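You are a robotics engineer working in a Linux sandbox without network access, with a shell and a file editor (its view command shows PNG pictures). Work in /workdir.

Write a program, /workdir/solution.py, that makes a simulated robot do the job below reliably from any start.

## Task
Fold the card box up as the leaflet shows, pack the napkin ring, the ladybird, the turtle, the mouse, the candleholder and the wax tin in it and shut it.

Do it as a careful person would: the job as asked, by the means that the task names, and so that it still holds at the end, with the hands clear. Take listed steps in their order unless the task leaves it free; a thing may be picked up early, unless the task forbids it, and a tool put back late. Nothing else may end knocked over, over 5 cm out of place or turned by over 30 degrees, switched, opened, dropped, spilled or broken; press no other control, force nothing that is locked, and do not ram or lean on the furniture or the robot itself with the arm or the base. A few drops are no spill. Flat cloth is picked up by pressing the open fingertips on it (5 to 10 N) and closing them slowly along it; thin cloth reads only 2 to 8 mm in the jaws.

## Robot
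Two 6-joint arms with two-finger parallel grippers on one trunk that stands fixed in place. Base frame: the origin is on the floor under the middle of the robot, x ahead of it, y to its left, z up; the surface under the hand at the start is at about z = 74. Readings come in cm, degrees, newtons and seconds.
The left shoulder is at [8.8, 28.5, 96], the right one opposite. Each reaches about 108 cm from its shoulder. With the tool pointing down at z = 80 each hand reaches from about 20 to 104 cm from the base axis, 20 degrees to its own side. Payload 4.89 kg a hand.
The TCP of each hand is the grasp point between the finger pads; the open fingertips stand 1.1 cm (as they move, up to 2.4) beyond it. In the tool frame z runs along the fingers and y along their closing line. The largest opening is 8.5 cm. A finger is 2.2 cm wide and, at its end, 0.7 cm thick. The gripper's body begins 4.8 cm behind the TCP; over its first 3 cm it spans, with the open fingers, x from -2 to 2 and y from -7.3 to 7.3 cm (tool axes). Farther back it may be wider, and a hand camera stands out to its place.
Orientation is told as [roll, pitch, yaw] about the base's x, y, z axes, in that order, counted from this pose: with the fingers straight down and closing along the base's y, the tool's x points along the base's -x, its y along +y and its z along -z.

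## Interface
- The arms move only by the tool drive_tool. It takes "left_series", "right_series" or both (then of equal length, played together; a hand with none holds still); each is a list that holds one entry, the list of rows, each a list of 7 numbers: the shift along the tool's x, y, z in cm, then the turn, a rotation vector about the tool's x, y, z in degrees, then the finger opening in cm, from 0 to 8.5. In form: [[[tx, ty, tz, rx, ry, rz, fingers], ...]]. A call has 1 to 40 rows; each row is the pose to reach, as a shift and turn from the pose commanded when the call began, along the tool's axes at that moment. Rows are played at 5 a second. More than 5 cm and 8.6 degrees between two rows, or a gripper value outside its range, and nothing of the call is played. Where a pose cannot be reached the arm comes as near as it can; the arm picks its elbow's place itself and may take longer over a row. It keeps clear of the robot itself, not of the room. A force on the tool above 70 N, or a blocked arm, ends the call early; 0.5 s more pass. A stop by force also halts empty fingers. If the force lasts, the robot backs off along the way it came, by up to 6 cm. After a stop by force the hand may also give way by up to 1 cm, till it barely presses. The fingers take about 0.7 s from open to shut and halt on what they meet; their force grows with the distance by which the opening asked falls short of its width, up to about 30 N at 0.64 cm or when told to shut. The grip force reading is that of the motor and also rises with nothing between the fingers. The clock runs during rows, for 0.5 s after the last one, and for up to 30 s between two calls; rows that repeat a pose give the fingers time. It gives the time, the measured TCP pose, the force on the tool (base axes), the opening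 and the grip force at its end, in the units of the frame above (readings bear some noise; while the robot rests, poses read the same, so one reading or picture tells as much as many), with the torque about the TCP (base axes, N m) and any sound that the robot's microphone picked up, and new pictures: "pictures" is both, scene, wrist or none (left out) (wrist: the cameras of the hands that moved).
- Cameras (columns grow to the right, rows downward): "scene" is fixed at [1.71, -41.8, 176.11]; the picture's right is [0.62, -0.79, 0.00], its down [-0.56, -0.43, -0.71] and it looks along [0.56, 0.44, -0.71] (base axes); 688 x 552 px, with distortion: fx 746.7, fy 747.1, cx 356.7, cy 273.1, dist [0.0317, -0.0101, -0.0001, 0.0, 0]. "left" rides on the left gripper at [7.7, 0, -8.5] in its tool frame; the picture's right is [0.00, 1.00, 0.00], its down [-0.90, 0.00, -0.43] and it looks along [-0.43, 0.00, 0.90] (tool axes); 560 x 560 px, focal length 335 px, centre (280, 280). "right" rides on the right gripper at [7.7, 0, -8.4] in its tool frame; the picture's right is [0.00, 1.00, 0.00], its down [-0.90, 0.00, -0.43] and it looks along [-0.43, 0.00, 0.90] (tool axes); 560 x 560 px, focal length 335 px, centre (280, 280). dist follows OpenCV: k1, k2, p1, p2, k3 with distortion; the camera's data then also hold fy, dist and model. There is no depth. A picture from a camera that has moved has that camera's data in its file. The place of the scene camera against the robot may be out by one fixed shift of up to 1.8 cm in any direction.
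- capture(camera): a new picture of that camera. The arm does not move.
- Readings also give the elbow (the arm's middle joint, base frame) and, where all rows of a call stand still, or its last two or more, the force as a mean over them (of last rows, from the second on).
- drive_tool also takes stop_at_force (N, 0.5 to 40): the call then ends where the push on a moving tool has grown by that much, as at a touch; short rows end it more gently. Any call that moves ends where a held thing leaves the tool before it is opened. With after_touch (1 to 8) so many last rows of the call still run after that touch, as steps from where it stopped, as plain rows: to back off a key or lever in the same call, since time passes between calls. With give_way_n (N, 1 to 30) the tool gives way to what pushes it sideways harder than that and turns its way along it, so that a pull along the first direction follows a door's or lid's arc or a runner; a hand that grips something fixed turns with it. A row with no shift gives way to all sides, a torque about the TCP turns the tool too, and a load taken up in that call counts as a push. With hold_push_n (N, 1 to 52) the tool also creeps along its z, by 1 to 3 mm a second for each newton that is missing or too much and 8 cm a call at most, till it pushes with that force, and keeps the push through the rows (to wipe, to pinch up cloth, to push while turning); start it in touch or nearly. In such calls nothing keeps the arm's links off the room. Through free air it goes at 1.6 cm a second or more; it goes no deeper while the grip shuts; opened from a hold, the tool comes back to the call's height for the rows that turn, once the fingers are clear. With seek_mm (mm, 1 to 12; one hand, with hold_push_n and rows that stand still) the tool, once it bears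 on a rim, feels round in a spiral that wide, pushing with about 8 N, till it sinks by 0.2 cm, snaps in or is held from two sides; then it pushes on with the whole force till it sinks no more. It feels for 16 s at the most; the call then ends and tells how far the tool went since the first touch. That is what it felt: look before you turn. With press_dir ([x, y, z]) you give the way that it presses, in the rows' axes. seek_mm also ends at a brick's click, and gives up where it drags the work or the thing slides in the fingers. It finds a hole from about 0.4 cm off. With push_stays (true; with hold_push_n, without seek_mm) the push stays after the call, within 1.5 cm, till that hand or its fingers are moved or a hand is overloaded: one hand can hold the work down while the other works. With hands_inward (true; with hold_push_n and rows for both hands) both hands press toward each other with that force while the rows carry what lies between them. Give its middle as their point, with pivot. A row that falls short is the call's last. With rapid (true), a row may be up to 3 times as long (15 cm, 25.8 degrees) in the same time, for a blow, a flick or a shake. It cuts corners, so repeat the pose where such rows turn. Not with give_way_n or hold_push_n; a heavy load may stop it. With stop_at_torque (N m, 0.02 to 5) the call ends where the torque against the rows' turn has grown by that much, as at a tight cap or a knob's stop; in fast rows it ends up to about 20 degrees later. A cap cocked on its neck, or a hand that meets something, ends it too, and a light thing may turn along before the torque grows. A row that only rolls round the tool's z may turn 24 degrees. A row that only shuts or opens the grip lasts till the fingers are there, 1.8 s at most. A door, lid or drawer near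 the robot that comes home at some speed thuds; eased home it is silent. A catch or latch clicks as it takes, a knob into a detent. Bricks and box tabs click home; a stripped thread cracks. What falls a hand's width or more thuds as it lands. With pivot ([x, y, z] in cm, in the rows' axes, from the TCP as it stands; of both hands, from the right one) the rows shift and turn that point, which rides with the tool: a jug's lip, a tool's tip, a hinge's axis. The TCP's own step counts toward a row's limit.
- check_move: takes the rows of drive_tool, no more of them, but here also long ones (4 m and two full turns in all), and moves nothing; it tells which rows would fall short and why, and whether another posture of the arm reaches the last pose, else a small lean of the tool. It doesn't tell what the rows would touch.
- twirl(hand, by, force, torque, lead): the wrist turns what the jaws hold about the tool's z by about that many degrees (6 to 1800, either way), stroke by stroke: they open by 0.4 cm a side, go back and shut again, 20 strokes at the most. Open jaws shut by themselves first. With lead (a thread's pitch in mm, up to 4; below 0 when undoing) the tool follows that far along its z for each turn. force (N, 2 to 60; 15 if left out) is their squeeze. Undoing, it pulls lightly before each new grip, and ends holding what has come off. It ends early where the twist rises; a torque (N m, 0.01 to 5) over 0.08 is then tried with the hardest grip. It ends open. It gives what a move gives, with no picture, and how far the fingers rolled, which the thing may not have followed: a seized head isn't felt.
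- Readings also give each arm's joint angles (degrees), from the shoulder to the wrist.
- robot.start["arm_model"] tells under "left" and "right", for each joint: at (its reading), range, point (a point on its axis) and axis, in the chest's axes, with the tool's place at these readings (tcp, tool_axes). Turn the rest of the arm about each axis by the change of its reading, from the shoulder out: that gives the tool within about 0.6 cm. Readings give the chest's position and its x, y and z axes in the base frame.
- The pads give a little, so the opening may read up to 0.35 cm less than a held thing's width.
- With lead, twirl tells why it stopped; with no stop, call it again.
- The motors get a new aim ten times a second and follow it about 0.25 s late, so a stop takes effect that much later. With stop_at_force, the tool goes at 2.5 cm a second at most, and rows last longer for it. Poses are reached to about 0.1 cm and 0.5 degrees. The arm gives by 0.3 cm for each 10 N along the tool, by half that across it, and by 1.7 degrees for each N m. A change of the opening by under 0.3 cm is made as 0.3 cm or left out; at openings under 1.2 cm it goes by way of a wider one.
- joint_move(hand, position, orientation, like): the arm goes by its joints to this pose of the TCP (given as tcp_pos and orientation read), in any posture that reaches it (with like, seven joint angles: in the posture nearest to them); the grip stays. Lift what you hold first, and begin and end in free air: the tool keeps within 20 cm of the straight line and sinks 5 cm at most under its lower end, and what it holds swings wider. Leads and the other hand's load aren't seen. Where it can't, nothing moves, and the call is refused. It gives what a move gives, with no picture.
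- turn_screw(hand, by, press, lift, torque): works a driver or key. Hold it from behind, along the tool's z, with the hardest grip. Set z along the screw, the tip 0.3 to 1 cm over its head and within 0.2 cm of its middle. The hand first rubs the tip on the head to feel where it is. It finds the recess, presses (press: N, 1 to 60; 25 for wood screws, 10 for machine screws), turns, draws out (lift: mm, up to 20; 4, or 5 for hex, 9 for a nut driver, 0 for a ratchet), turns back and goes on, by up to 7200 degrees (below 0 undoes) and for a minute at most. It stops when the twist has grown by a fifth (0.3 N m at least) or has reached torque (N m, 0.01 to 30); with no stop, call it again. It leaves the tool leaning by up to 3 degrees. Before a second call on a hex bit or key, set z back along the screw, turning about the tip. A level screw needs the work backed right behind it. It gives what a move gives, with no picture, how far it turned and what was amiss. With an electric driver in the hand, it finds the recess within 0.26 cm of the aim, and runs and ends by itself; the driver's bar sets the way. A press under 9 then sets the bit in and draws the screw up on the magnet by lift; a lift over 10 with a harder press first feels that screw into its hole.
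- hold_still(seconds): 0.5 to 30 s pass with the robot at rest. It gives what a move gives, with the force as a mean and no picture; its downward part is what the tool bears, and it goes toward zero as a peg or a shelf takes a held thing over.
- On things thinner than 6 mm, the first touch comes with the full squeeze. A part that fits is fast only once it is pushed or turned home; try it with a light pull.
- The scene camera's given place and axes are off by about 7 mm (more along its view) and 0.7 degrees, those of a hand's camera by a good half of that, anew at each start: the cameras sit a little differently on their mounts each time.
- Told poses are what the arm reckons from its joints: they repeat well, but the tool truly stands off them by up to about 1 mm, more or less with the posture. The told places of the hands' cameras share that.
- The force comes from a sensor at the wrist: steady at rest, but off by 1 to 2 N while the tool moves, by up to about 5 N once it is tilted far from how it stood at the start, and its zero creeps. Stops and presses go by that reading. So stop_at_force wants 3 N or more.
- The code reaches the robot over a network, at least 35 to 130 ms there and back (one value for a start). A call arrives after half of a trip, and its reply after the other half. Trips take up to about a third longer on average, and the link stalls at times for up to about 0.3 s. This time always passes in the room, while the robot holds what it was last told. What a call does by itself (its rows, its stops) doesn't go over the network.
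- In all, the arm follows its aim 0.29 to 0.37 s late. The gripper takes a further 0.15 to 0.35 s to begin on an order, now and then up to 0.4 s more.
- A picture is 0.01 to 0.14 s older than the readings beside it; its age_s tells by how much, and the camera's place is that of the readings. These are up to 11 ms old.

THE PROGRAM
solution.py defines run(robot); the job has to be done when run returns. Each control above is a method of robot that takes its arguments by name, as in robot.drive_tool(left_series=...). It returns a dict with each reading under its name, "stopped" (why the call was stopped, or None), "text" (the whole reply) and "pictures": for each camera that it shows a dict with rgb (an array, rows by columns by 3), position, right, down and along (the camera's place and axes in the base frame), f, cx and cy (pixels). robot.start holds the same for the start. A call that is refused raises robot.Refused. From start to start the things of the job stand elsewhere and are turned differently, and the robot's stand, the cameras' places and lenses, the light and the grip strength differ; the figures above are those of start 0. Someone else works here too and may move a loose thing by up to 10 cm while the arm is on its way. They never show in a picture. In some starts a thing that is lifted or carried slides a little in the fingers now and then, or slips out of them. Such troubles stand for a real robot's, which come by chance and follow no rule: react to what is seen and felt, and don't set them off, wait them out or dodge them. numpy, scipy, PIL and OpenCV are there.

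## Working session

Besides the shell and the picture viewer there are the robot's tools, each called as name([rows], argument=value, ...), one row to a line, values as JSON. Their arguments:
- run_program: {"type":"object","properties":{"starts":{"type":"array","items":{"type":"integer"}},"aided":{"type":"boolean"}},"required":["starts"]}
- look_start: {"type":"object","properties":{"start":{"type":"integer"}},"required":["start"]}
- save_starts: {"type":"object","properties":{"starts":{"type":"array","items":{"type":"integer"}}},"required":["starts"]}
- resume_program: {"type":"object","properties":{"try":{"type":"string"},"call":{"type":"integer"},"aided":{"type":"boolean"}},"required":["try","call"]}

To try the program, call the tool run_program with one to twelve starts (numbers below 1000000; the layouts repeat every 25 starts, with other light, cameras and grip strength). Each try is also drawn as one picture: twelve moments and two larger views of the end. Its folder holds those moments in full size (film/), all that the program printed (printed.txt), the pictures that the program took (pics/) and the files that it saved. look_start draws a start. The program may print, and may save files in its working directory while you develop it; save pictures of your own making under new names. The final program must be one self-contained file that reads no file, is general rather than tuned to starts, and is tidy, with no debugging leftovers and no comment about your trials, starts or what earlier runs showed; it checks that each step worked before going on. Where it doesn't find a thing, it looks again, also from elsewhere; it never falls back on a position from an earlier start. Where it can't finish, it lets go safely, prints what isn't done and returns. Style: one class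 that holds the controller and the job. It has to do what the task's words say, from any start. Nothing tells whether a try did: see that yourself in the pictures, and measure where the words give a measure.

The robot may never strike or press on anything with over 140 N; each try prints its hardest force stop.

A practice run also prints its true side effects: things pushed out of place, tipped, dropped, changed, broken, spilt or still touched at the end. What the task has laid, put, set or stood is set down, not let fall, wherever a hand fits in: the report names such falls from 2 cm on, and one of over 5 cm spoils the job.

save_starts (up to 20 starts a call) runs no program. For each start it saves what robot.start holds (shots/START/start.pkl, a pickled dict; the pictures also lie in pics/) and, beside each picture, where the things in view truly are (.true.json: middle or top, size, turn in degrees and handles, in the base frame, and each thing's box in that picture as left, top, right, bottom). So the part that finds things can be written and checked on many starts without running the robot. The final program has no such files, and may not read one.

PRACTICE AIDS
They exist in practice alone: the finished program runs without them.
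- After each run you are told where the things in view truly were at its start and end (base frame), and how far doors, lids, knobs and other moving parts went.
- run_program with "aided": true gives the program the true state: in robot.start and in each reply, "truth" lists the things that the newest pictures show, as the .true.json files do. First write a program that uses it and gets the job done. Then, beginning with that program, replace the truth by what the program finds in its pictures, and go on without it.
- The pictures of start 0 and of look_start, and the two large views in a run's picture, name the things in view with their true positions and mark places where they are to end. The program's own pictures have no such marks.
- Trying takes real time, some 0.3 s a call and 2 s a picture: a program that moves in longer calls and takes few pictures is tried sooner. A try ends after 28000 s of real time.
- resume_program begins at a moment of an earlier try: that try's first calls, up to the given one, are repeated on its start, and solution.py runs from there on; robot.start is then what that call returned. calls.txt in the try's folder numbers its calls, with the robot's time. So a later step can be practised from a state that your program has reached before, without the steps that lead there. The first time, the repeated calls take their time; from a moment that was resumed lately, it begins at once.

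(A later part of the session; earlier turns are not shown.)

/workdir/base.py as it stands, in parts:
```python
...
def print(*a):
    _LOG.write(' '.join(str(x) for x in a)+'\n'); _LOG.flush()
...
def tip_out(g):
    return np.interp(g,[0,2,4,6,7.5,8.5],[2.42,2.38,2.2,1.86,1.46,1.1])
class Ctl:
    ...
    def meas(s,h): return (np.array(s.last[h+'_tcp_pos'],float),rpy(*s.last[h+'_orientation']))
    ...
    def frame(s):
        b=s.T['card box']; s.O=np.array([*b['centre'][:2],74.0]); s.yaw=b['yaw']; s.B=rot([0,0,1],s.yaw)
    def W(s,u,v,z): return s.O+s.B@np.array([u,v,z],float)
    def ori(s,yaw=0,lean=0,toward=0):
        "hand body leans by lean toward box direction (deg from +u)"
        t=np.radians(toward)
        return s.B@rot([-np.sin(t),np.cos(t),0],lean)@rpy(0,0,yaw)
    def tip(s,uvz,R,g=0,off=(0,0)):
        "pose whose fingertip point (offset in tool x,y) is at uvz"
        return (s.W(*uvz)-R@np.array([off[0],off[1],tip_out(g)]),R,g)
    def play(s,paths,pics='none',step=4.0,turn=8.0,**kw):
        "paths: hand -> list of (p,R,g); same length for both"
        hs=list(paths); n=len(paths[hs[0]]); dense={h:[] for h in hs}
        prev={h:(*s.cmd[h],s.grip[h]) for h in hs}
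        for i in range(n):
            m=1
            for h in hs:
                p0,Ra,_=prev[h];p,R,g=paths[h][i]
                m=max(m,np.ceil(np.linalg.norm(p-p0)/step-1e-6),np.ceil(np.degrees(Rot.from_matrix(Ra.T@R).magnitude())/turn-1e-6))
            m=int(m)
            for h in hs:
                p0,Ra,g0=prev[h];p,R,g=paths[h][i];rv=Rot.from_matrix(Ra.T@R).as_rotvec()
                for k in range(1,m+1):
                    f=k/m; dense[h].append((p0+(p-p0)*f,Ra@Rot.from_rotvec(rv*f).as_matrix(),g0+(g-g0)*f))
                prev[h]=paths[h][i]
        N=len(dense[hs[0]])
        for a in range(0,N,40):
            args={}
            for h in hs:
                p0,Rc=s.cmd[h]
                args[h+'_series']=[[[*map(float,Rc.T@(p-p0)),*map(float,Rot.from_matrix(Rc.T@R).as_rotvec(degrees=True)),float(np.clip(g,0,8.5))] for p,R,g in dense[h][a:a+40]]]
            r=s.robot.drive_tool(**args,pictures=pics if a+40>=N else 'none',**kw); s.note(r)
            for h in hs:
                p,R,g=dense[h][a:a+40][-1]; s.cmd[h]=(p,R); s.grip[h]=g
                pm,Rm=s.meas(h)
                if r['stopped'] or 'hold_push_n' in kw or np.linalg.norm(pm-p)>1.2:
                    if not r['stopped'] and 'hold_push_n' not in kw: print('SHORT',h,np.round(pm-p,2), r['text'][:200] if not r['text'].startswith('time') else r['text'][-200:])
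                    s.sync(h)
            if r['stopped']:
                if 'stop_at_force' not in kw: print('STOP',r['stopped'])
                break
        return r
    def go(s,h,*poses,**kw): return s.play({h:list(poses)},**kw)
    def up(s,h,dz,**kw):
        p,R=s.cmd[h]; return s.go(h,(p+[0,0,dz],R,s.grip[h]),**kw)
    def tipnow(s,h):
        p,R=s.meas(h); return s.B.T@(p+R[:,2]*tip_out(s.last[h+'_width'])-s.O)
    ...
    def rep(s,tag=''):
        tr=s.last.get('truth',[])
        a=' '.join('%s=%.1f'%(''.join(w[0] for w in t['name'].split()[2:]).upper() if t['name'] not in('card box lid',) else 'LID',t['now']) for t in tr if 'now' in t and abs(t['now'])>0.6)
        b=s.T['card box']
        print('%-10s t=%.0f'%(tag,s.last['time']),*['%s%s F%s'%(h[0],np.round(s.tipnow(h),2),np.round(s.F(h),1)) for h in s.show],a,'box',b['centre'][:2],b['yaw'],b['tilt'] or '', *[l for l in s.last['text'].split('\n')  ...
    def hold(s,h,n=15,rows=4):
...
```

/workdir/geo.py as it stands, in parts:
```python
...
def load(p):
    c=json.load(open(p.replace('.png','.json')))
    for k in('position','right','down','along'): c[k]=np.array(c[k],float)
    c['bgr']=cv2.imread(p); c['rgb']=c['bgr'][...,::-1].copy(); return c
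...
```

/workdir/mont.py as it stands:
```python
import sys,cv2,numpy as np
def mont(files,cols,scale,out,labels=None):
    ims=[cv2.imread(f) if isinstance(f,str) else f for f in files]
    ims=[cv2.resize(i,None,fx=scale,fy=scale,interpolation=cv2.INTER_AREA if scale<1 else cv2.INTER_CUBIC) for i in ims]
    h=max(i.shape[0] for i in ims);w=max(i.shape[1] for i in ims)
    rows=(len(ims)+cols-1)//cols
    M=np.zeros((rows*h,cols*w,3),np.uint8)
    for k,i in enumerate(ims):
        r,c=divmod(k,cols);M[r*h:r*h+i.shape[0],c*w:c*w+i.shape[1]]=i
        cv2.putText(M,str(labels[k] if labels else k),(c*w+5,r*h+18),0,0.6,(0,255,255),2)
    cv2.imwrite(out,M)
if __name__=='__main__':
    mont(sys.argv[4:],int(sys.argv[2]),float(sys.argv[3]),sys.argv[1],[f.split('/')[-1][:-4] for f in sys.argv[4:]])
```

```bash
cd /workdir && diff base.py runs/013_start3/solution.py; ls runs/004_start0/pics runs/002_start1/pics; python3 -c "
import cv2
i=cv2.imread('shots/0/pics/000_scene.png')[30:250,340:590]
cv2.imwrite('v/a.png',cv2.resize(i,None,fx=4,fy=4,interpolation=cv2.INTER_CUBIC))"
```

```text
84a85,102
> def run(robot):
>     c=Ctl(robot); c.frame(); t0=time.time(); c.show=['left']
>     Rl=c.ori(90,4,0)
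>     Rr=c.ori(0,25,-70)
>     c.play({'right':[c.tip((4,-4,12),Rr)],'left':[c.tip((-15.5,2,6),Rl)]})
>     c.go('right',c.tip((4,-4,0.7),Rr)); 
>     c.hold('right',50,6); c.rep('hold')
>     c.frame()
>     T=lambda u,v,z:c.tip((u,v,z),Rl,0,(0,-0.7))
>     c.go('left',T(-14.6,2,2));c.go('left',T(-14.6,2,-0.05))
>     u=-12.9
>     c.go('left',T(u,2,-0.05),step=0.3);c.rep('push')
>     for z in (0.3,0.6,0.9,1.2,1.5,1.8,2.1,2.4,2.7,3.0,3.3,3.6):
>         u+=np.clip((17+c.F('left')[0])/30,-0.05,0.15)
>         c.go('left',T(u+4.8-np.sqrt(4.8**2-z*z),2,z),step=0.1);c.rep('lift %.2f'%z)
>         if abs(c.F('left')[0])<1: break
>     c.go('left',T(-15,2,3),step=0.3);c.rep('rel')
>     c.wait(3); c.rep('wait')
runs/002_start1/pics:
000_left.json
000_left.png
000_right.json
000_right.png
000_scene.json
000_scene.png

runs/004_start0/pics:
000_left.json
000_left.png
000_right.json
000_right.png
000_scene.json
000_scene.png
001_left.json
001_left.png
002_left.json
002_left.png
003_left.json
003_left.png
004_left.json
004_left.png
006_left.json
006_left.png
007_left.json
007_left.png
008_left.json
008_left.png
009_left.json
009_left.png
011_left.json
011_left.png
```

View /workdir/v/a.png

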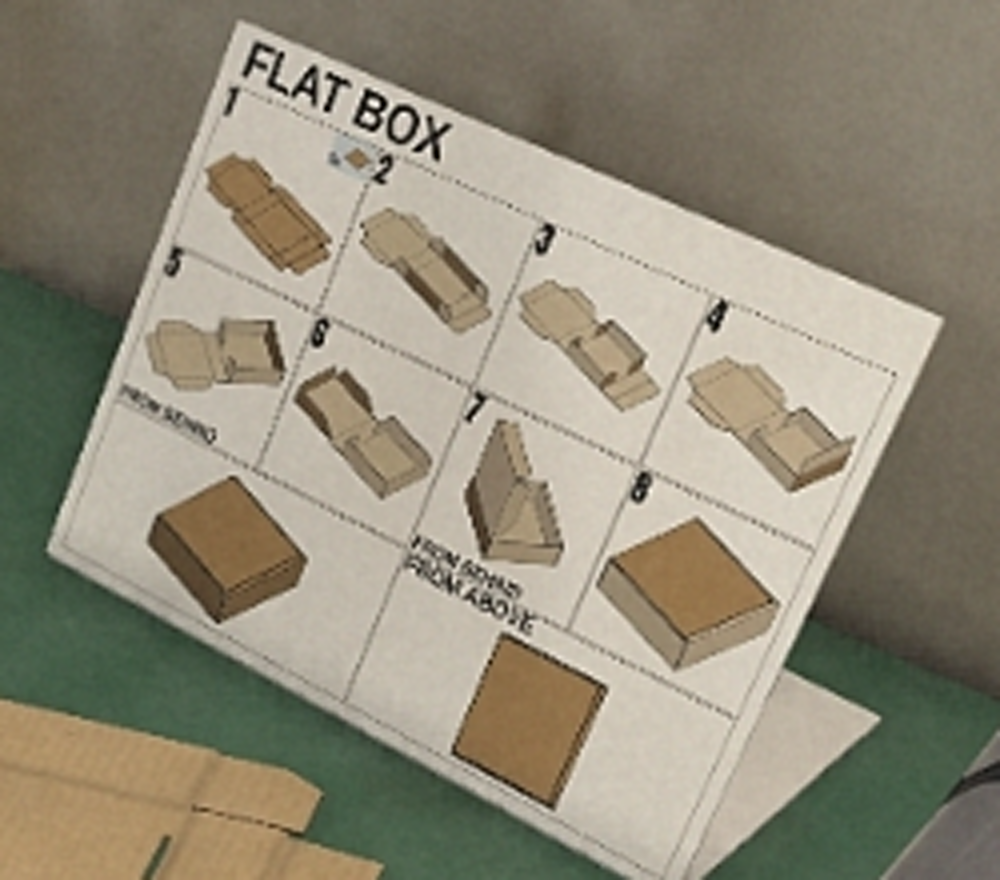

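View /workdir/runs/013_start3/film.png

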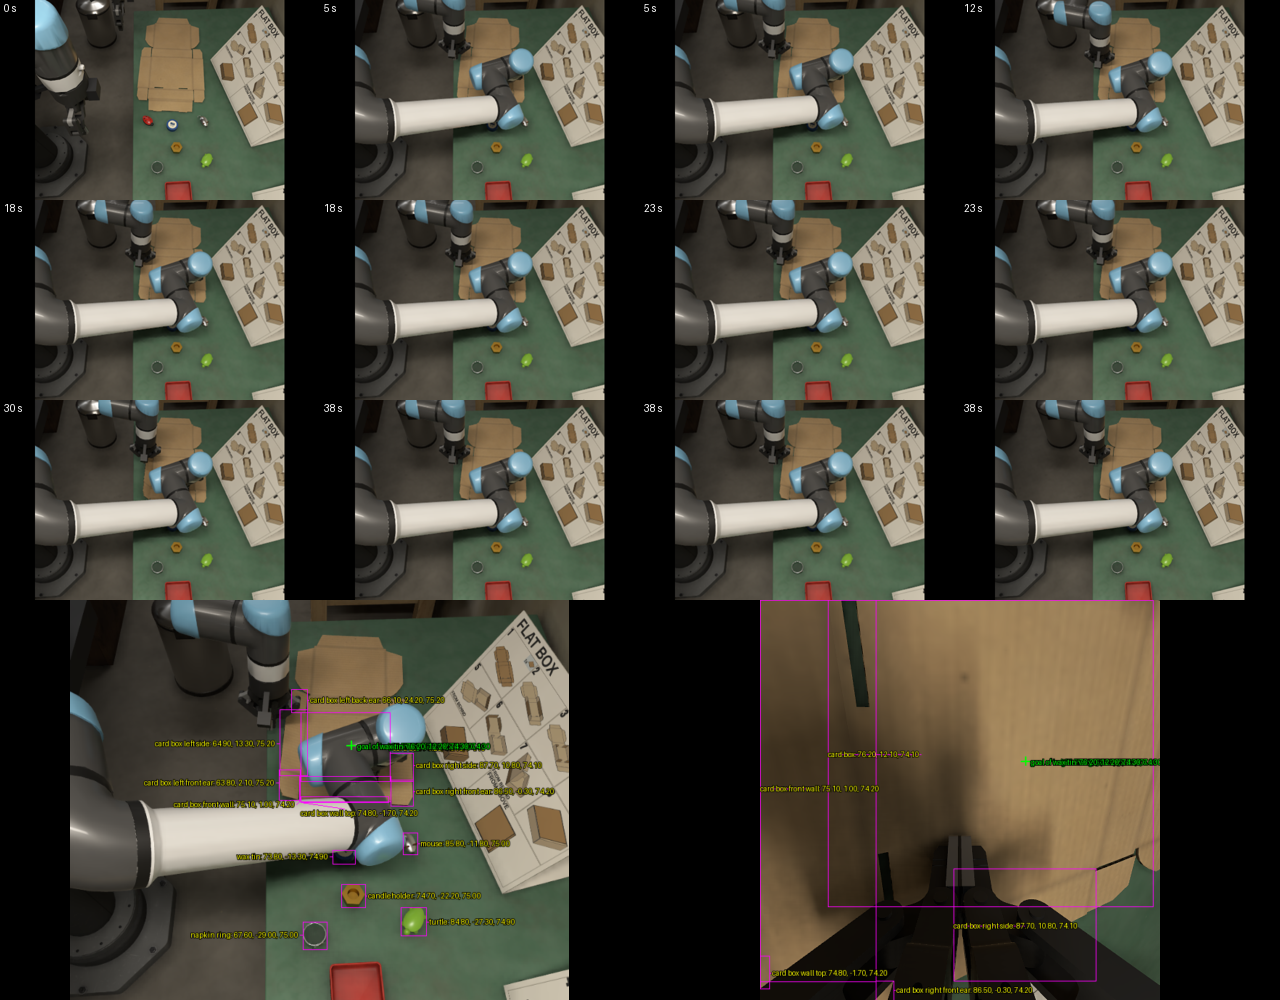

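```bash
cd /workdir && python3 - <<'E'
s=open('base.py').read()
s=s.replace("""            for h in hs:
                p,R,g=dense[h][a:a+40][-1]; s.cmd[h]=(p,R); s.grip[h]=g
                pm,Rm=s.meas(h)
""","""            for h in hs:
                p,R,g=dense[h][a:a+40][-1]; s.cmd[h]=(p,R); s.grip[h]=g
                pm,Rm=s.meas(h)
                if not r['stopped'] and not kw: s.data.append((h,p,R,pm,Rm,r[h+'_force'],r[h+'_torque'],r[h+'_joint angles'])); pickle.dump(s.data,open('data.pkl','wb'))
""").replace("np.linalg.norm(pm-p)>1.2:","np.linalg.norm(pm-p)>1.2+0.05*np.linalg.norm(r[h+'_force']):").replace("s.T={}\n","s.T={}; s.data=[]\n")
s=s.replace("print('%-10s t=%.0f'%(tag,s.last['time']),*['%s%s F%s'%(h[0],np.round(s.tipnow(h),2),np.round(s.F(h),1)) for h in s.show]","print('%-8s t=%.0f'%(tag,s.last['time']),*['%s%s F%s g%.2f/%.0f'%(h[0],np.round(s.tipnow(h),2),np.round(s.F(h),1),s.last[h+'_width'],s.last[h+'_grip_force']) for h in s.show]")
open('base.py','w').write(s)
E
cat base.py > solution.py; cat >> solution.py <<'E'
def run(robot):
    c=Ctl(robot); c.frame(); c.show=['left']; h='left'
    hinge=-8.7; L=4.05; d=2.0; v=23
    off=np.zeros(3)
    def pose(th,g,z=0.3,gc=None):
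        R=c.ori(90,th,0)
        sg=np.sign(R[:,1]@c.B[:,0])
        p=c.W(hinge+d+0.7,v,z)+off-R@np.array([0,sg*(g/2+0.7),tip_out(g)])
        return (p,R,g if gc is None else gc)
    def fb(N,gain=0.7):
        F=np.array(c.last[h+'_force'])
        off[:]+=gain*(F-[0,0,N])/np.array([40,40,30])
    def th():
        R=c.B.T@c.meas(h)[1]; return np.degrees(np.arcsin(-R[0,2]))
    g=L+d+0.8
    c.go(h,pose(-1,g,5)); c.go(h,pose(-1,g,0.5)); c.rep('above')
    c.go(h,pose(-1,g,-0.2),step=0.3); c.rep('touch'); off[2]=-0.5
    for N in (20,30,38,38):
        fb(N); c.go(h,pose(-1,g),pose(-1,g)); c.rep('press %.1f'%th())
    g=L+d
    for gc in (g+0.2,g-0.15,g-0.5):
        c.go(h,*[pose(-1,max(g,gc),gc=gc)]*3); c.rep('sq %.1f'%th())
    for a in (5,10,15,20,25,30,40,50,60):
        A=np.radians(a); e=np.array([d+0.7+L*np.cos(A),L*np.sin(A)])
        t=np.degrees(np.arctan2(e[1],e[0]))-1; g=np.linalg.norm(e)-0.7
        fb(38,0.4); c.go(h,pose(t,g,gc=g-0.5),turn=1.5); c.rep('a%d %.1f'%(a,th()))
    c.go(h,*[pose(t,g,gc=g)]*2); c.rep('open')
    off[:]=0
    c.go(h,pose(t,g,1.0),pose(t,8,2),pose(t,8,8)); c.rep('rel')
E
```

```text
(no output)
```

run_program(starts=[3], aided=true)

```text
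start 3: the program ran to its end; ended at 31 s after 21 calls; force stops 1, the hardest at 70 N; side effects: none; picture: runs/015_start3/film.png
truly, at the start (base frame, cm): card box middle [75.4, 12.0, 74.1], turned -6.0 degrees; napkin ring middle [67.6, -29.0, 75.0], turned 23.0 degrees; card box inside top [75.4, 12.2, 74.3], turned -6.0 degrees; ladybird middle [64.8, -10.8, 74.9], turned -47.0 degrees; turtle middle [84.8, -27.3, 74.9], turned -127.0 degrees; mouse middle [85.8, -11.8, 75.0], turned 107.0 degrees; candleholder middle [74.7, -22.2, 75.0], turned 144.0 degrees; wax tin middle [73.8, -13.3, 74.9], turned -23.0 degrees; card box left side middle [63.9, 13.1, 74.1], turned to 0.0 degrees (shut 90.0, open 0.0); card box left back ear middle [65.0, 24.1, 74.1], turned to 0.0 degrees (shut 90.0, open 0.0); card box left front ear middle [62.8, 1.9, 74.1], turned to -0.0 degrees (shut 90.0, open 0.0); card box left lid wing middle [67.0, 34.9, 74.1], turned to 0.0 degrees (shut 90.0, open 0.0); card box back wall middle [76.5, 23.0, 74.1], turned to -0.0 degrees (shut 90.0, open 0.0); card box lid middle [77.5, 33.5, 74.1], turned to 0.0 degrees (shut 90.0, open 0.0); card box front wall middle [74.3, 1.0, 74.1], turned to -0.0 degrees (shut 90.0, open 0.0); card box wall top middle [74.1, -1.7, 74.1], turned to -0.0 degrees (shut 90.0, open 0.0)
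truly, at the end (base frame, cm): card box middle [77.0, 11.7, 74.2], turned -6.0 degrees; napkin ring middle [67.6, -29.0, 75.0], turned 23.0 degrees; card box inside top [77.0, 11.9, 74.3], turned -6.0 degrees; ladybird middle [64.8, -10.8, 74.9], turned -47.0 degrees; turtle middle [84.8, -27.3, 74.9], turned -127.0 degrees; mouse middle [85.8, -11.8, 75.0], turned 107.0 degrees; candleholder middle [74.7, -22.2, 75.0], turned 144.0 degrees; wax tin middle [73.8, -13.3, 74.9], turned -23.0 degrees; card box left lid wing middle [69.0, 34.7, 74.3], turned to 5.8 degrees (shut 90.0, open 0.0); card box lid middle [79.4, 33.2, 74.1], turned to 0.2 degrees (shut 90.0, open 0.0); card box left back ear middle [66.8, 24.0, 74.2], turned to 0.0 degrees (shut 90.0, open 0.0); card box lid flap middle [80.6, 43.3, 74.2], turned to 0.6 degrees (shut 90.0, open 0.0); card box back wall middle [78.2, 22.7, 74.2], turned to -0.2 degrees (shut 90.0, open 0.0); card box right lid wing middle [90.0, 32.4, 74.2], turned to 0.5 degrees (shut 90.0, open 0.0); card box left side middle [65.5, 13.0, 74.2], turned to 0.0 degrees (shut 90.0, open 0.0); card box right back ear middle [89.7, 21.4, 74.2], turned to 0.1 degrees (shut 90.0, open 0.0)
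truly, parts that move: card box left side turns from 90 (shut) to 0 (open) degrees: 0 at the start, 0 to 0 on the way, 0 at the end; card box left back ear turns from 90 (shut) to 0 (open) degrees: 0 at the start, 0 to 0 on the way, 0 at the end; card box left front ear turns from 90 (shut) to 0 (open) degrees: -0 at the start, -0 to -0 on the way, -0 at the end; card box left lid wing turns from 90 (shut) to 0 (open) degrees: 0 at the start, -0.1 to 23.6 on the way, 5.8 at the end; card box back wall turns from 90 (shut) to 0 (open) degrees: -0 at the start, -0.4 to -0 on the way, -0.2 at the end; card box lid turns from 90 (shut) to 0 (open) degrees: 0 at the start, 0 to 0.3 on the way, 0.2 at the end; card box front wall turns from 90 (shut) to 0 (open) degrees: -0 at the start, -0 to -0 on the way, -0 at the end; card box wall top turns from 90 (shut) to 0 (open) degrees: -0 at the start, -0 to -0 on the way, -0 at the end
```

```bash
cd /workdir && ./L
```

```text
/workdir/runs/015_start3
above    t=4 l[-10.16  23.02   0.46] F[-0.3 -0.3  0. ] g7.04/0  box [75.4, 12.0] -6.0 
touch    t=6 l[-9.96 23.01  0.24] F[ 0.7 -0.6  9.8] g6.83/3  box [75.4, 12.0] -6.0 
press -1.7 t=7 l[-9.94 23.01  0.24] F[ 0.5 -0.8 14.8] g6.94/6  box [75.4, 12.0] -6.0 
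press -1.6 t=8 l[-9.91 23.04  0.21] F[-0.1 -0.8 22.8] g7.00/9  box [75.4, 12.0] -6.0 
press -1.2 t=10 l[-9.86 23.01  0.19] F[-0.3 -0.6 28. ] g7.21/12  box [75.4, 12.0] -6.0 
press -1.2 t=11 l[-9.87 23.01  0.18] F[-1.3 -1.  32.3] g7.24/14  box [75.4, 12.0] -6.0 
sq -0.8  t=12 l[-9.77 23.02  0.17] F[-7.3 -1.  34.4] g6.63/17  box [75.2, 12.0] -5.0 
sq -1.2  t=13 l[-9.83 23.04  0.21] F[-13.9   1.8  36.4] g6.43/23  box [75.2, 12.0] -5.0 
STOP stopped in row 3 (left hand): the force on the tool passed its limit at 70 N (the readings are from after the stop); the commanded pose is now the measured one
sq -2.4  t=14 l[-9.68 23.03  0.26] F[-1.4 -1.8  5.4] g5.47/2 LLW=1.0 box [75.7, 11.9] -6.0 
a5 0.9   t=16 l[-9.33 23.02  0.1 ] F[-5.   1.3 41.7] g6.29/31  box [75.7, 11.9] -6.0 
a10 6.1  t=18 l[-9.63 23.06 -0.12] F[-4.   1.1 33.6] g5.98/14  box [75.7, 11.9] -6.0 
a15 9.1  t=19 l[-9.68 23.06 -0.26] F[-5.1  0.9 27.9] g5.95/13  box [75.7, 11.9] -6.0 
a20 12.0 t=20 l[-9.75 23.04 -0.38] F[-6.6  0.9 24.6] g5.95/13  box [75.7, 11.9] -6.0 
a25 15.3 t=22 l[-9.88 23.06 -0.47] F[-9.9  1.9 22.7] g5.88/13  box [75.7, 11.9] -6.0 
a30 18.2 t=23 l[-9.95 23.03 -0.57] F[-9.  -0.2 20.3] g5.88/11  box [75.7, 11.9] -6.0 
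a40 21.7 t=24 l[-9.52 23.05 -0.44] F[-9.7 -0.1 20.9] g5.68/11 LLW=3.8 box [76.2, 11.8] -6.0 
a50 27.1 t=26 l[-9.33 23.08  0.01] F[-12.6   2.3  32.5] g5.44/10 LLW=13.3 box [76.4, 11.8] -6.0 
a60 33.1 t=28 l[-9.2  23.07  0.51] F[-19.   -1.1  44.2] g5.07/8 LLW=23.6 box [76.5, 11.8] -6.0 
open     t=30 l[-8.71 23.09  0.52] F[-4.5 -1.3 39.3] g5.27/0 LLW=5.8 box [77.0, 11.7] -6.0 
rel      t=31 l[-9.78 22.98 10.57] F[-1.9  0.5 -2.1] g7.99/0 LLW=5.8 box [77.0, 11.7] -6.0 
```

```bash
cd /workdir && cat > kin.py <<'E'
import numpy as np,pickle
from scipy.spatial.transform import Rotation as Rot
def fk(m,q,chest=np.array([0,0,96.01])):
    J=m['joints']; R=np.eye(3); t=np.zeros(3); ax=[];pt=[]
    for j,a in zip(J,q):
        ax.append(R@j['axis']); pt.append(R@j['point']+t)
        Q=Rot.from_rotvec(np.array(j['axis'])*np.radians(a-j['at'])).as_matrix()
        t=t+R@(np.array(j['point'])-Q@j['point']); R=R@Q
    p=R@m['tcp']+t
    return p+chest,R@np.array(m['tool_axes']).T,np.array(ax),np.array(pt)+chest
E
python3 - <<'E'
import pickle,numpy as np
np.set_printoptions(suppress=True,linewidth=200,precision=2)
s=pickle.load(open('/workdir/shots/3/start.pkl','rb'))
print(s['arm_model']['left'])
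d=pickle.load(open('/workdir/runs/015_start3/data.pkl','rb'))
from scipy.spatial.transform import Rotation as Rot
for h,p,R,pm,Rm,F,T,q in d: print(pm-p,Rot.from_matrix(Rm@R.T).as_rotvec(degrees=True),F,T)
print(q)
E
```

```text
{'at': [10.27, 10.97, 0.0, 102.29, 113.37, 89.89, 10.38], 'range': [[-170.0, 170.0], [-95.0, 112.0], [0.0, 0.0], [2.0, 164.0], [-66.0, 273.0], [-170.0, 170.0], [-175.0, 175.0]], 'point': [[6.0, 42.0, 0.0], [3.54, 28.42, 0.0], [3.54, 28.42, 0.0], [13.83, 39.87, 41.72], [49.27, 33.45, 26.25], [47.01, 20.95, 26.25], [56.86, 19.15, 16.27]], 'axis': [[0.0, 0.0, -1.0], [0.1782, 0.984, 0.0], [0.0, 0.0, 0.0], [0.1782, 0.984, 0.0], [-0.1782, -0.984, 0.0], [0.984, -0.1782, 0.002], [-0.0017, 0.0022, 1.0]], 'slides': [False, False, False, False, False, False, False], 'tcp': [56.89, 19.12, 2.06], 'tool_axes': [[-1.0, -0.0019, -0.0017], [-0.0019, 1.0, -0.0022], [0.0017, -0.0022, -1.0]]}
[0.02 0.01 0.01] [0.11 0.09 0.  ] [0.1, -0.5, -0.5] [0.08, 0.02, 0.01]
[-0.03  0.02 -0.02] [ 0.11  0.09 -0.1 ] [-0.3, -0.3, 0.0] [0.04, -0.02, 0.01]
[ 0.14 -0.01  0.52] [ 0.02 -0.81 -0.1 ] [0.6, -0.7, 9.8] [-0.05, -0.25, 0.0]
[0.15 0.01 0.73] [ 0.03 -0.71 -0.1 ] [0.4, -0.8, 14.8] [-0.04, -0.15, 0.01]
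[0.19 0.04 1.03] [ 0.04 -0.61 -0.1 ] [-0.2, -0.8, 22.8] [-0.07, 0.01, 0.0]
[0.25 0.02 1.32] [ 0.08 -0.21 -0.1 ] [-0.4, -0.6, 28.0] [-0.05, 0.18, 0.01]
[0.25 0.04 1.53] [ 0.08 -0.21 -0.1 ] [-1.4, -0.9, 32.3] [-0.04, 0.3, 0.03]
[0.06 0.06 1.51] [ 0.12  0.19 -0.2 ] [-7.4, -0.2, 34.4] [-0.03, 0.56, -0.02]
[-0.11  0.1   1.55] [ 0.08 -0.21 -0.2 ] [-13.6, 3.2, 36.4] [-0.08, 0.11, -0.02]
[0.36 0.04 1.72] [ 0.08 -1.12 -0.1 ] [-4.8, 1.8, 41.7] [-0.22, -0.34, 0.03]
[0.17 0.09 1.33] [0.31 1.07 0.  ] [-3.9, 1.5, 33.6] [0.03, 0.79, -0.02]
[0.12 0.09 1.05] [0.31 1.06 0.  ] [-5.0, 1.4, 27.9] [0.0, 0.66, -0.03]
[0.04 0.07 0.87] [0.3  0.95 0.  ] [-6.5, 1.6, 24.6] [-0.04, 0.51, -0.01]
[-0.08  0.09  0.77] [0.23 1.24 0.  ] [-9.6, 2.9, 22.7] [-0.07, 0.59, 0.02]
[-0.14  0.05  0.7 ] [0.12 1.13 0.  ] [-9.0, 0.7, 20.3] [-0.04, 0.46, 0.05]
[0.08 0.05 0.77] [-0.05 -1.47 -0.1 ] [-9.7, 0.9, 20.9] [-0.16, -0.98, 0.0]
[0.09 0.08 1.18] [-0.14 -2.23 -0.2 ] [-12.3, 3.6, 32.5] [-0.2, -1.49, 0.01]
[0.05 0.04 1.54] [-0.16 -2.48 -0.2 ] [-19.0, 0.9, 44.2] [-0.2, -1.51, 0.04]
[0.51 0.02 1.53] [-0.41 -2.86 -0.3 ] [-4.6, -0.8, 39.3] [-0.28, -1.73, 0.04]
[ 0.04 -0.02 -0.17] [0.32 0.18 0.2 ] [-1.8, 0.7, -2.1] [-0.06, -0.06, 0.05]
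[-4.2, 47.3, 0.0, 63.2, 75.2, 96.1, 81.9]
```

```bash
cd /workdir && cat > kin.py <<'E'
import numpy as np,pickle
from scipy.spatial.transform import Rotation as Rot
def fk(m,q,chest=np.array([0,0,96.01])):
    R=np.eye(3); t=np.zeros(3); ax=[];pt=[]
    for i in (0,1,3,4,5,6):
        a=np.array(m['axis'][i]);c=np.array(m['point'][i])
        ax.append(R@a); pt.append(R@c+t)
        Q=Rot.from_rotvec(a*np.radians(q[i]-m['at'][i])).as_matrix()
        t=t+R@(c-Q@c); R=R@Q
    p=R@m['tcp']+t
    return p+chest,R@np.array(m['tool_axes']).T,np.array(ax),np.array(pt)+chest
E
cat > fitc.py <<'E'
import sys,pickle,numpy as np
from kin import *
np.set_printoptions(suppress=True,linewidth=200,precision=3)
s=pickle.load(open('/workdir/shots/3/start.pkl','rb'))
A=[];b=[]
for f in sys.argv[1:]:
  for h,p,R,pm,Rm,F,T,q in pickle.load(open(f,'rb')):
    if np.linalg.norm(F)<3: continue
    pp,RR,ax,pt=fk(s['arm_model'][h],q)
    J=np.vstack([np.cross(ax,pm-pt).T/100,ax.T])
    tau=J.T@np.r_[F,T]
    dx=np.r_[(pm-p)/100,Rot.from_matrix(Rm@R.T).as_rotvec()]
    w=np.array([100,100,100,20,20,20])
    A.append(J*tau*w[:,None]);b.append(dx*w)
A=np.vstack(A);b=np.concatenate(b)
from scipy.optimize import nnls
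c=nnls(A,b)[0];print('k',1/np.maximum(c,1e-9));r=(A@c-b).reshape(-1,6);print(r.std(0),r.mean(0),len(r))
E
python3 fitc.py runs/015_start3/data.pkl
```

```text
k [1.000e+09 9.987e+02 1.000e+09 1.607e+03 3.947e+02 2.733e+01]
[0.127 0.017 0.146 0.062 0.406 0.036] [ 0.206  0.01  -0.126  0.032 -0.178  0.024] 17
```

```bash
cd /workdir && ls runs/011_start3/pics/*right.png && python3 mont.py v/a.png 3 0.8 $(ls runs/011_start3/pics/*right.png | tail -n +2 | head -6)
```

```text
runs/011_start3/pics/000_right.png
runs/011_start3/pics/004_right.png
runs/011_start3/pics/006_right.png
runs/011_start3/pics/009_right.png
runs/011_start3/pics/011_right.png
runs/011_start3/pics/014_right.png
runs/011_start3/pics/016_right.png
```

View /workdir/v/a.png

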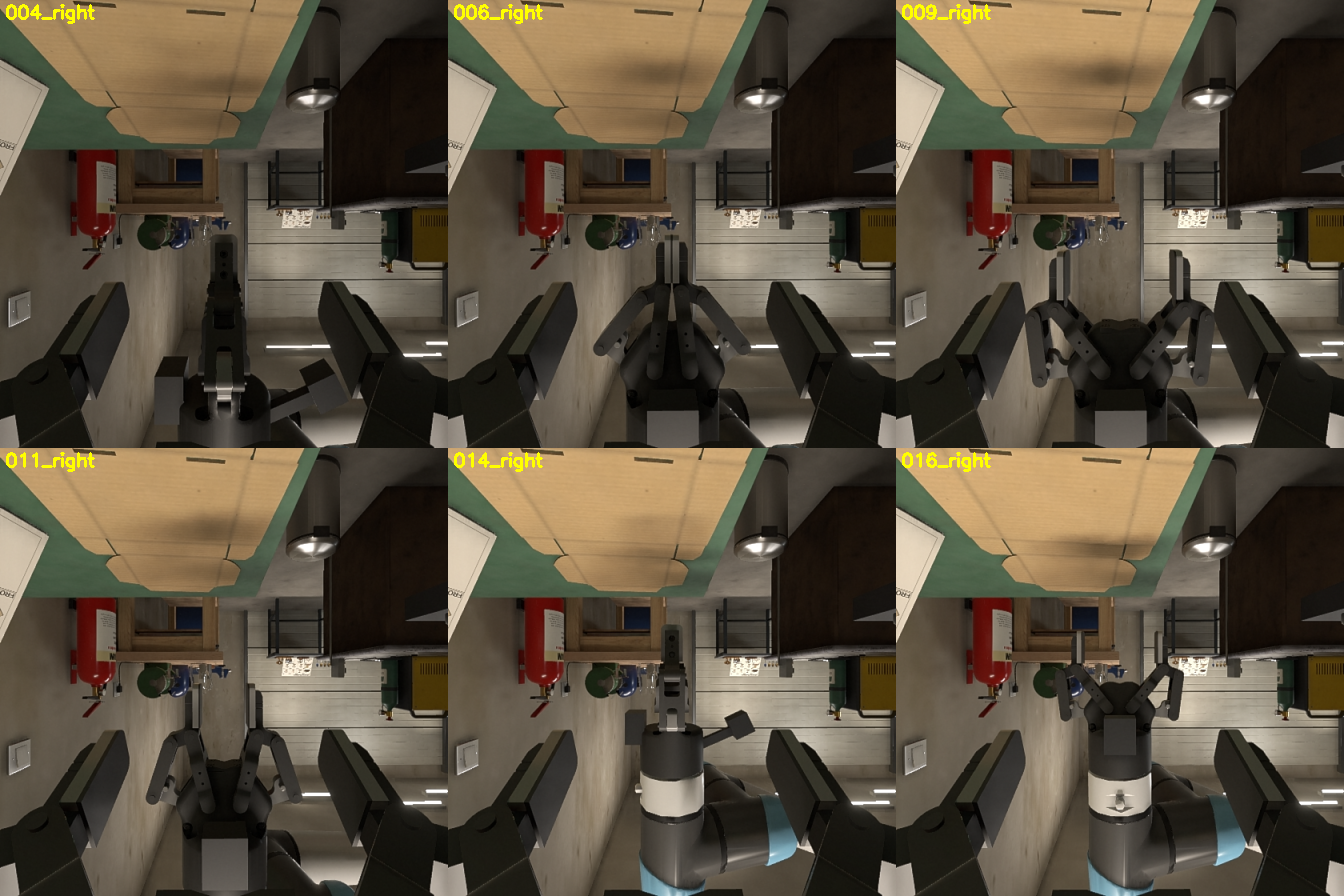

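```bash
cd /workdir && cat >> base.py <<'E'
    def press(s,h,uvz,R,g,N,lat=(0,0),n=3):
        p,R,g=s.tip(uvz,R,g)
        s.go(h,(p+[0,0,1.0],R,g)); s.go(h,(p-[0,0,0.3],R,g),step=0.5)
        for i in range(n): s.force(h,[lat[0],lat[1],N*(0.6 if i==0 else 1)])
    def force(s,h,Fd):
        p,R=s.cmd[h]; e=np.array(s.last[h+'_force'])-s.B@np.array(Fd,float)
        q=p+e*[0.028,0.028,0.038]
        s.go(h,(q,R,s.grip[h]),(q,R,s.grip[h]))
    def flap(s,h,c0,out,L,R,off,top,F=15):
        "c0 hinge point (u,v), out unit (u,v); off: tool offset of the working corner"
        c0=np.array(c0,float); out=np.array(out,float)
        T=lambda r,z:s.tip((*(c0+out*r),z),R,0,off)
        push=lambda: s.F(h)[:2]@out
        s.go(h,T(L+0.8,7)); s.go(h,T(L+0.8,1)); s.go(h,T(L+0.8,-0.03),step=0.5)
        r=L-0.2
        for i in range(6):
            s.go(h,T(r,-0.03),step=0.3)
            if push()>F*0.85: break
            r-=np.clip((F-push())/30,0.05,0.4)
        s.rep('push %.2f'%r)
        pre=L-r; z=0
        for z1 in (0.6,1.2,1.9,2.6,3.2,L*0.76):
            if z1>L*0.77: continue
            s.go(h,*[T(np.sqrt(L*L-x*x)-pre,x) for x in np.linspace(z,z1,7)[1:]]); z=z1; s.rep('lift %.1f'%z)
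            if push()<2: break
            pre+=np.clip((F-push())/30,-0.1,0.15)
        sh=pre-0.5; rr=z
        pts=[]
        for a in np.arange(54,90,4.):
            A=np.radians(a); pts.append(T(L*np.cos(A)+0.15-sh-0.5*(90-a)/40,z))
        s.go(h,*pts); s.rep('a86')
        arc=lambda a:T(rr*np.cos(np.radians(a))+0.15*np.sin(np.radians(a))-sh,0.15+rr*np.sin(np.radians(a))-0.15*np.cos(np.radians(a)))
        s.go(h,*[arc(a) for a in np.linspace(90,top,12)],arc(top)); s.rep('top')
        s.go(h,*[arc(a) for a in np.linspace(top,90,5)],T(3,rr),T(3,8)); s.rep('rel')
E
cat base.py > solution.py; cat >> solution.py <<'E'
def run(robot):
    c=Ctl(robot); c.frame()
    Rr=c.ori(90,35,-90)
    Rl=c.ori(0,4,0)
    c.play({'right':[c.tip((2.5,-2,12),Rr,5)],'left':[c.tip((-15.5,2.5,8),Rl)]})
    c.press('right',(2.5,-2,0.3+1.1*0.57),Rr,5,35,(5,0)); c.rep('hold')
    c.frame()
    c.flap('left',(-9.15,2.5),(-1,0),4.8,Rl,(-1.1,0),139)
E
```

```text
(no output)
```

run_program(starts=[3], aided=true)

```text
start 3: the program ran to its end; ended at 29 s after 17 calls; force stops 0; side effects: order box is still touched; picture: runs/016_start3/film.png
truly, at the start (base frame, cm): card box middle [75.4, 12.0, 74.1], turned -6.0 degrees; napkin ring middle [67.6, -29.0, 75.0], turned 23.0 degrees; card box inside top [75.4, 12.2, 74.3], turned -6.0 degrees; ladybird middle [64.8, -10.8, 74.9], turned -47.0 degrees; turtle middle [84.8, -27.3, 74.9], turned -127.0 degrees; mouse middle [85.8, -11.8, 75.0], turned 107.0 degrees; candleholder middle [74.7, -22.2, 75.0], turned 144.0 degrees; wax tin middle [73.8, -13.3, 74.9], turned -23.0 degrees; card box left side middle [63.9, 13.1, 74.1], turned to 0.0 degrees (shut 90.0, open 0.0); card box left back ear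 middle [65.0, 24.1, 74.1], turned to 0.0 degrees (shut 90.0, open 0.0); card box left front ear middle [62.8, 1.9, 74.1], turned to -0.0 degrees (shut 90.0, open 0.0); card box left lid wing middle [67.0, 34.9, 74.1], turned to 0.0 degrees (shut 90.0, open 0.0); card box back wall middle [76.5, 23.0, 74.1], turned to -0.0 degrees (shut 90.0, open 0.0); card box lid middle [77.5, 33.5, 74.1], turned to 0.0 degrees (shut 90.0, open 0.0); card box front wall middle [74.3, 1.0, 74.1], turned to -0.0 degrees (shut 90.0, open 0.0); card box wall top middle [74.1, -1.7, 74.1], turned to -0.0 degrees (shut 90.0, open 0.0)
truly, at the end (base frame, cm): card box middle [75.6, 12.0, 74.1], turned -6.0 degrees; napkin ring middle [67.6, -29.0, 75.0], turned 23.0 degrees; card box inside top [75.6, 12.1, 74.3], turned -6.0 degrees; ladybird middle [64.8, -10.8, 74.9], turned -47.0 degrees; turtle middle [84.8, -27.3, 74.9], turned -127.0 degrees; mouse middle [85.8, -11.8, 75.0], turned 107.0 degrees; candleholder middle [74.7, -22.2, 75.0], turned 144.0 degrees; wax tin middle [73.8, -13.3, 74.9], turned -23.0 degrees; card box front wall middle [74.4, 0.9, 74.1], turned to 0.0 degrees (shut 90.0, open 0.0); card box right side middle [87.1, 10.8, 74.1], turned to 0.0 degrees (shut 90.0, open 0.0); card box left side middle [64.1, 13.1, 74.2], turned to 1.1 degrees (shut 90.0, open 0.0); card box wall top middle [74.2, -1.8, 74.2], turned to -0.0 degrees (shut 90.0, open 0.0); card box right front ear middle [85.9, -0.4, 74.2], turned to 0.0 degrees (shut 90.0, open 0.0); card box left back ear middle [65.2, 24.1, 74.2], turned to 0.0 degrees (shut 90.0, open 0.0); card box inner wall middle [73.9, -4.5, 74.2], turned to -0.0 degrees (shut 90.0, open 0.0); card box back wall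 middle [76.7, 23.0, 74.1], turned to 0.1 degrees (shut 90.0, open 0.0)
truly, parts that move: card box left side turns from 90 (shut) to 0 (open) degrees: 0 at the start, 0 to 9.8 on the way, 1.1 at the end; card box left back ear turns from 90 (shut) to 0 (open) degrees: 0 at the start, 0 to 0 on the way, 0 at the end; card box left front ear turns from 90 (shut) to 0 (open) degrees: -0 at the start, -0 to -0 on the way, 0 at the end; card box left lid wing turns from 90 (shut) to 0 (open) degrees: 0 at the start, 0 to 0 on the way, 0 at the end; card box back wall turns from 90 (shut) to 0 (open) degrees: -0 at the start, -0 to 0.1 on the way, 0.1 at the end; card box lid turns from 90 (shut) to 0 (open) degrees: 0 at the start, 0 to 0 on the way, 0 at the end; card box front wall turns from 90 (shut) to 0 (open) degrees: -0 at the start, -0 to -0 on the way, 0 at the end; card box wall top turns from 90 (shut) to 0 (open) degrees: -0 at the start, -0 to -0 on the way, -0 at the end
```

```bash
cd /workdir && ./L
```

```text
/workdir/runs/016_start3
hold     t=9 l[-15.57   2.49   8.04] F[-0.2 -0.4 -0.4] g0.00/36 r[ 2.48 -1.98  0.94] F[ 1.6 -0.1 31.6] g5.20/8  box [75.4, 12.0] -6.0 
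push 4.29 t=16 l[-15.01   2.52   0.13] F[-13.4   0.    5.5] g0.00/35 r[ 2.47 -1.99  0.93] F[ 2.3  0.1 31.2] g5.20/9  box [75.4, 12.0] -6.0 
lift 0.6 t=17 l[-14.94   2.53   0.48] F[-11.9  -0.   -1.2] g0.00/35 r[ 2.48 -1.99  0.93] F[ 3.1  0.5 31.3] g5.20/9 LS=4.3 box [75.5, 12.0] -6.0 
lift 1.2 t=19 l[-14.81   2.52   0.99] F[-14.    2.   -1.4] g0.00/35 r[ 2.5  -1.99  0.93] F[ 3.3  0.2 31. ] g5.20/10 LS=9.8 box [75.5, 12.0] -6.0 
lift 1.9 t=21 l[-14.03   2.46   1.94] F[-0.3  0.2 -0.7] g0.00/36 r[ 2.52 -2.01  0.92] F[ 3.   0.1 31. ] g5.20/9 LS=1.1 box [75.6, 12.0] -6.0 
a86      t=24 l[-10.54   2.51   2.  ] F[-0.1 -0.  -0.6] g0.00/36 r[ 2.52 -2.01  0.92] F[ 2.7  0.4 31.5] g5.20/9 LS=1.1 box [75.6, 12.0] -6.0 
top      t=27 l[-8.78  2.53  1.6 ] F[-0.5 -0.4 -0.1] g0.00/36 r[ 2.51 -2.01  0.92] F[ 2.5 -0.  31.5] g5.20/10 LS=1.1 box [75.6, 12.0] -6.0 
rel      t=29 l[-13.24   2.52   8.03] F[-0.3 -0.4 -0.8] g0.00/36 r[ 2.51 -2.01  0.92] F[ 2.7  0.2 31.2] g5.20/9 LS=1.1 box [75.6, 12.0] -6.0 
```

```bash
cd /workdir && cat >> base.py <<'E'
    def lifttest(s,h,name,c0,out,L,face,lean,F=15,dz=0.3,n=3,zt=-0.1):
        c0=np.array(c0,float); out=np.array(out,float)
        ang=np.degrees(np.arctan2(-out[1],-out[0]))
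        if abs(out[0])>0.5: yaw=0 if face=='x' else -90
        else: yaw=-90 if face=='x' else 0
        R=s.ori(yaw,lean,ang); inn=R.T@s.B@np.r_[-out,0]
        off=(1.1*np.sign(inn[0]),0) if face=='x' else (0,0.65*np.sign(inn[1]))
        T=lambda r,z:s.tip((*(c0+out*r),z),R,0,off)
        push=lambda: s.F(h)[:2]@out
        s.go(h,T(L+0.8,7)); s.go(h,T(L+0.8,1)); s.go(h,T(L+0.8,zt),step=0.5)
        r=L-0.3
        for i in range(6):
            s.go(h,T(r,zt),step=0.3)
            if push()>F*0.9: break
            r-=np.clip((F-push())/30,0.05,0.4)
        pre=L-r; z=zt; log=[]
        def now():
            p,Rm=s.meas(h); zc=(p+Rm@[off[0],off[1],2.42])[2]-74
            a=s.T['card box '+name]['now'] if any(t['name']=='card box '+name for t in s.last['truth']) else np.nan
            log.append('%.0f:%.2f/%.0f'%(a,zc-L*np.sin(np.radians(a))-0.15+0.15*np.cos(np.radians(a)),push()))
        now()
        while z<2.3:
            z1=z+dz
            s.go(h,*[T(np.sqrt(L*L-x*x)-pre,x) for x in np.linspace(z,z1,n+1)[1:]]); z=z1; now()
            if push()<2: break
            pre+=np.clip((F-push())/30,-0.05,0.15)
        s.go(h,T(L+1,z),T(L+1,9),step=1); now()
        print(name,face,lean,F,dz,n,'r%.2f'%r,*log,s.T['card box']['centre'][:2],s.T['card box']['yaw'])
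E
cat base.py > solution.py; cat >> solution.py <<'E'
def run(robot):
    c=Ctl(robot); c.frame()
    Rr=c.ori(90,35,-90)
    Rl=c.ori(0,4,0)
    c.play({'right':[c.tip((0,-2,12),Rr,5)],'left':[c.tip((-15.5,2.5,8),Rl)]})
    c.press('right',(0,-2,0.3+1.1*0.57),Rr,5,35,(5,0)); c.rep('hold')
    c.frame()
    c.lifttest('left','left side',(-9.15,2.5),(-1,0),4.8,'y',1)
    c.up('left',8); c.force('right',(-5,0,35)); c.frame()
    c.go('left',c.tip((-10,14,16),c.ori(-45)),c.tip((15,14,16),c.ori(-45)))
    c.lifttest('left','right side',(9.15,2.5),(1,0),4.8,'y',1,dz=0.6,n=6)
    c.go('left',c.tip((15,34,16),c.ori(-45)))
    c.up('right',5); c.go('right',c.tip((0,20,5),Rr,5)); c.press('right',(0,20,0.3+1.1*0.57),Rr,5,35,(-5,0)); c.rep('hold'); c.frame()
    c.lifttest('left','right lid wing',(8.7,24),(1,0),4.05,'y',4,dz=0.6,n=6)
    c.go('left',c.tip((15,36,12),c.ori(-45))); c.force('right',(0,-5,35)); c.frame()
    c.lifttest('left','lid flap',(0,29.76),(0,1),4.05,'y',1,dz=0.6,n=6)
    c.go('left',c.tip((-14,36,12),c.ori(-45))); c.force('right',(5,0,35)); c.frame()
    c.lifttest('left','left lid wing',(-8.7,24),(-1,0),4.05,'x',0,dz=0.6,n=6)
E
```

```text
(no output)
```

run_program(starts=[3], aided=true)

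```text
start 3: the program ran to its end; ended at 126 s after 79 calls; force stops 0; side effects: order box lid is still touched; picture: runs/017_start3/film.png
truly, at the start (base frame, cm): card box middle [75.4, 12.0, 74.1], turned -6.0 degrees; napkin ring middle [67.6, -29.0, 75.0], turned 23.0 degrees; card box inside top [75.4, 12.2, 74.3], turned -6.0 degrees; ladybird middle [64.8, -10.8, 74.9], turned -47.0 degrees; turtle middle [84.8, -27.3, 74.9], turned -127.0 degrees; mouse middle [85.8, -11.8, 75.0], turned 107.0 degrees; candleholder middle [74.7, -22.2, 75.0], turned 144.0 degrees; wax tin middle [73.8, -13.3, 74.9], turned -23.0 degrees; card box left side middle [63.9, 13.1, 74.1], turned to 0.0 degrees (shut 90.0, open 0.0); card box left back ear middle [65.0, 24.1, 74.1], turned to 0.0 degrees (shut 90.0, open 0.0); card box left front ear middle [62.8, 1.9, 74.1], turned to -0.0 degrees (shut 90.0, open 0.0); card box left lid wing middle [67.0, 34.9, 74.1], turned to 0.0 degrees (shut 90.0, open 0.0); card box back wall middle [76.5, 23.0, 74.1], turned to -0.0 degrees (shut 90.0, open 0.0); card box lid middle [77.5, 33.5, 74.1], turned to 0.0 degrees (shut 90.0, open 0.0); card box front wall middle [74.3, 1.0, 74.1], turned to -0.0 degrees (shut 90.0, open 0.0); card box wall top middle [74.1, -1.7, 74.1], turned to -0.0 degrees (shut 90.0, open 0.0)
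truly, at the end (base frame, cm): card box middle [75.6, 11.8, 74.2], turned -6.0 degrees; napkin ring middle [67.6, -29.0, 75.0], turned 23.0 degrees; card box inside top [75.7, 12.0, 74.3], turned -6.0 degrees; ladybird middle [64.8, -10.8, 74.9], turned -47.0 degrees; turtle middle [84.8, -27.3, 74.9], turned -127.0 degrees; mouse middle [85.8, -11.8, 75.0], turned 107.0 degrees; candleholder middle [74.7, -22.2, 75.0], turned 144.0 degrees; wax tin middle [73.8, -13.3, 74.9], turned -23.0 degrees; card box lid middle [78.0, 33.3, 74.1], turned to 0.1 degrees (shut 90.0, open 0.0); card box back wall middle [76.8, 22.8, 74.1], turned to -0.1 degrees (shut 90.0, open 0.0); card box right lid wing middle [88.4, 32.5, 74.6], turned to 14.4 degrees (shut 90.0, open 0.0); card box left lid wing middle [67.5, 34.8, 74.2], turned to 0.2 degrees (shut 90.0, open 0.0); card box lid flap middle [79.1, 43.3, 74.6], turned to 14.8 degrees (shut 90.0, open 0.0); card box right back ear middle [88.3, 21.5, 74.6], turned to 0.0 degrees (shut 90.0, open 0.0); card box left back ear middle [65.4, 24.0, 74.5], turned to 0.0 degrees (shut 90.0, open 0.0); card box right side middle [87.1, 10.6, 74.6], turned to 10.1 degrees (shut 90.0, open 0.0)
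truly, parts that move: card box left side turns from 90 (shut) to 0 (open) degrees: 0 at the start, 0 to 27.4 on the way, 7.7 at the end; card box left back ear turns from 90 (shut) to 0 (open) degrees: 0 at the start, 0 to 0 on the way, 0 at the end; card box left front ear turns from 90 (shut) to 0 (open) degrees: -0 at the start, -0 to -0 on the way, 0 at the end; card box left lid wing turns from 90 (shut) to 0 (open) degrees: 0 at the start, 0 to 9.6 on the way, 0.2 at the end; card box back wall turns from 90 (shut) to 0 (open) degrees: -0 at the start, -0.1 to 0.1 on the way, -0.1 at the end; card box lid turns from 90 (shut) to 0 (open) degrees: 0 at the start, 0 to 0.1 on the way, 0.1 at the end; card box front wall turns from 90 (shut) to 0 (open) degrees: -0 at the start, -0 to -0 on the way, 0 at the end; card box wall top turns from 90 (shut) to 0 (open) degrees: -0 at the start, -0 to -0 on the way, -0 at the end
```

```bash
cd /workdir && ./L 300; python3 fitc.py runs/01[567]*/data.pkl
```

```text
/workdir/runs/017_start3
hold     t=9 l[-15.52   2.51   8.05] F[-0.6 -0.1 -0.3] g0.00/36 r[-0.04 -2.    0.94] F[ 2.   0.5 32. ] g5.20/9  box [75.4, 12.0] -6.0 
left side y 1 15 0.3 3 r4.07 0:0.01/14 1:-0.01/12 4:0.02/13 7:0.01/13 10:0.02/14 14:-0.00/15 18:-0.00/14 22:-0.03/14 27:-0.03/14 8:8.31/0 [75.7, 11.9] -6.0
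right side y 1 15 0.6 6 r4.13 0:0.06/14 5:0.04/13 14:0.05/14 21:0.02/13 31:0.02/11 10:8.17/-0 [75.6, 11.9] -6.0
STOP stopped in row 2 (right hand): the held thing left the tool; the commanded pose is now the measured one
hold     t=66 l[14.95 34.02 16.03] F[-0.2 -0.6 -0.6] g0.00/36 r[ 0.05 20.05  0.94] F[-5.7 -1.8 29.9] g5.17/8 RS=10.2 box [75.5, 11.9] -6.0 
right lid wing y 4 15 0.6 6 r3.45 0:0.05/14 6:0.02/15 15:-0.01/14 26:-0.03/13 38:-0.07/12 14:7.95/0 [75.5, 11.9] -6.0
lid flap y 1 15 0.6 6 r3.06 0:0.03/14 6:0.01/15 15:0.01/14 27:-0.06/14 39:-0.10/13 15:7.96/-0 [75.5, 11.9] -6.0
left lid wing x 0 15 0.6 6 r3.51 0:0.02/16 2:0.02/12 10:-0.00/12 0:1.55/0 0:8.89/0 [75.6, 11.8] -6.0
k [1.725e+03 1.355e+03 1.000e+09 4.130e+02 5.270e+02 2.042e+01]
[0.136 0.127 0.221 0.069 0.238 0.069] [ 0.082 -0.002 -0.054 -0.005 -0.037  0.011] 76
```

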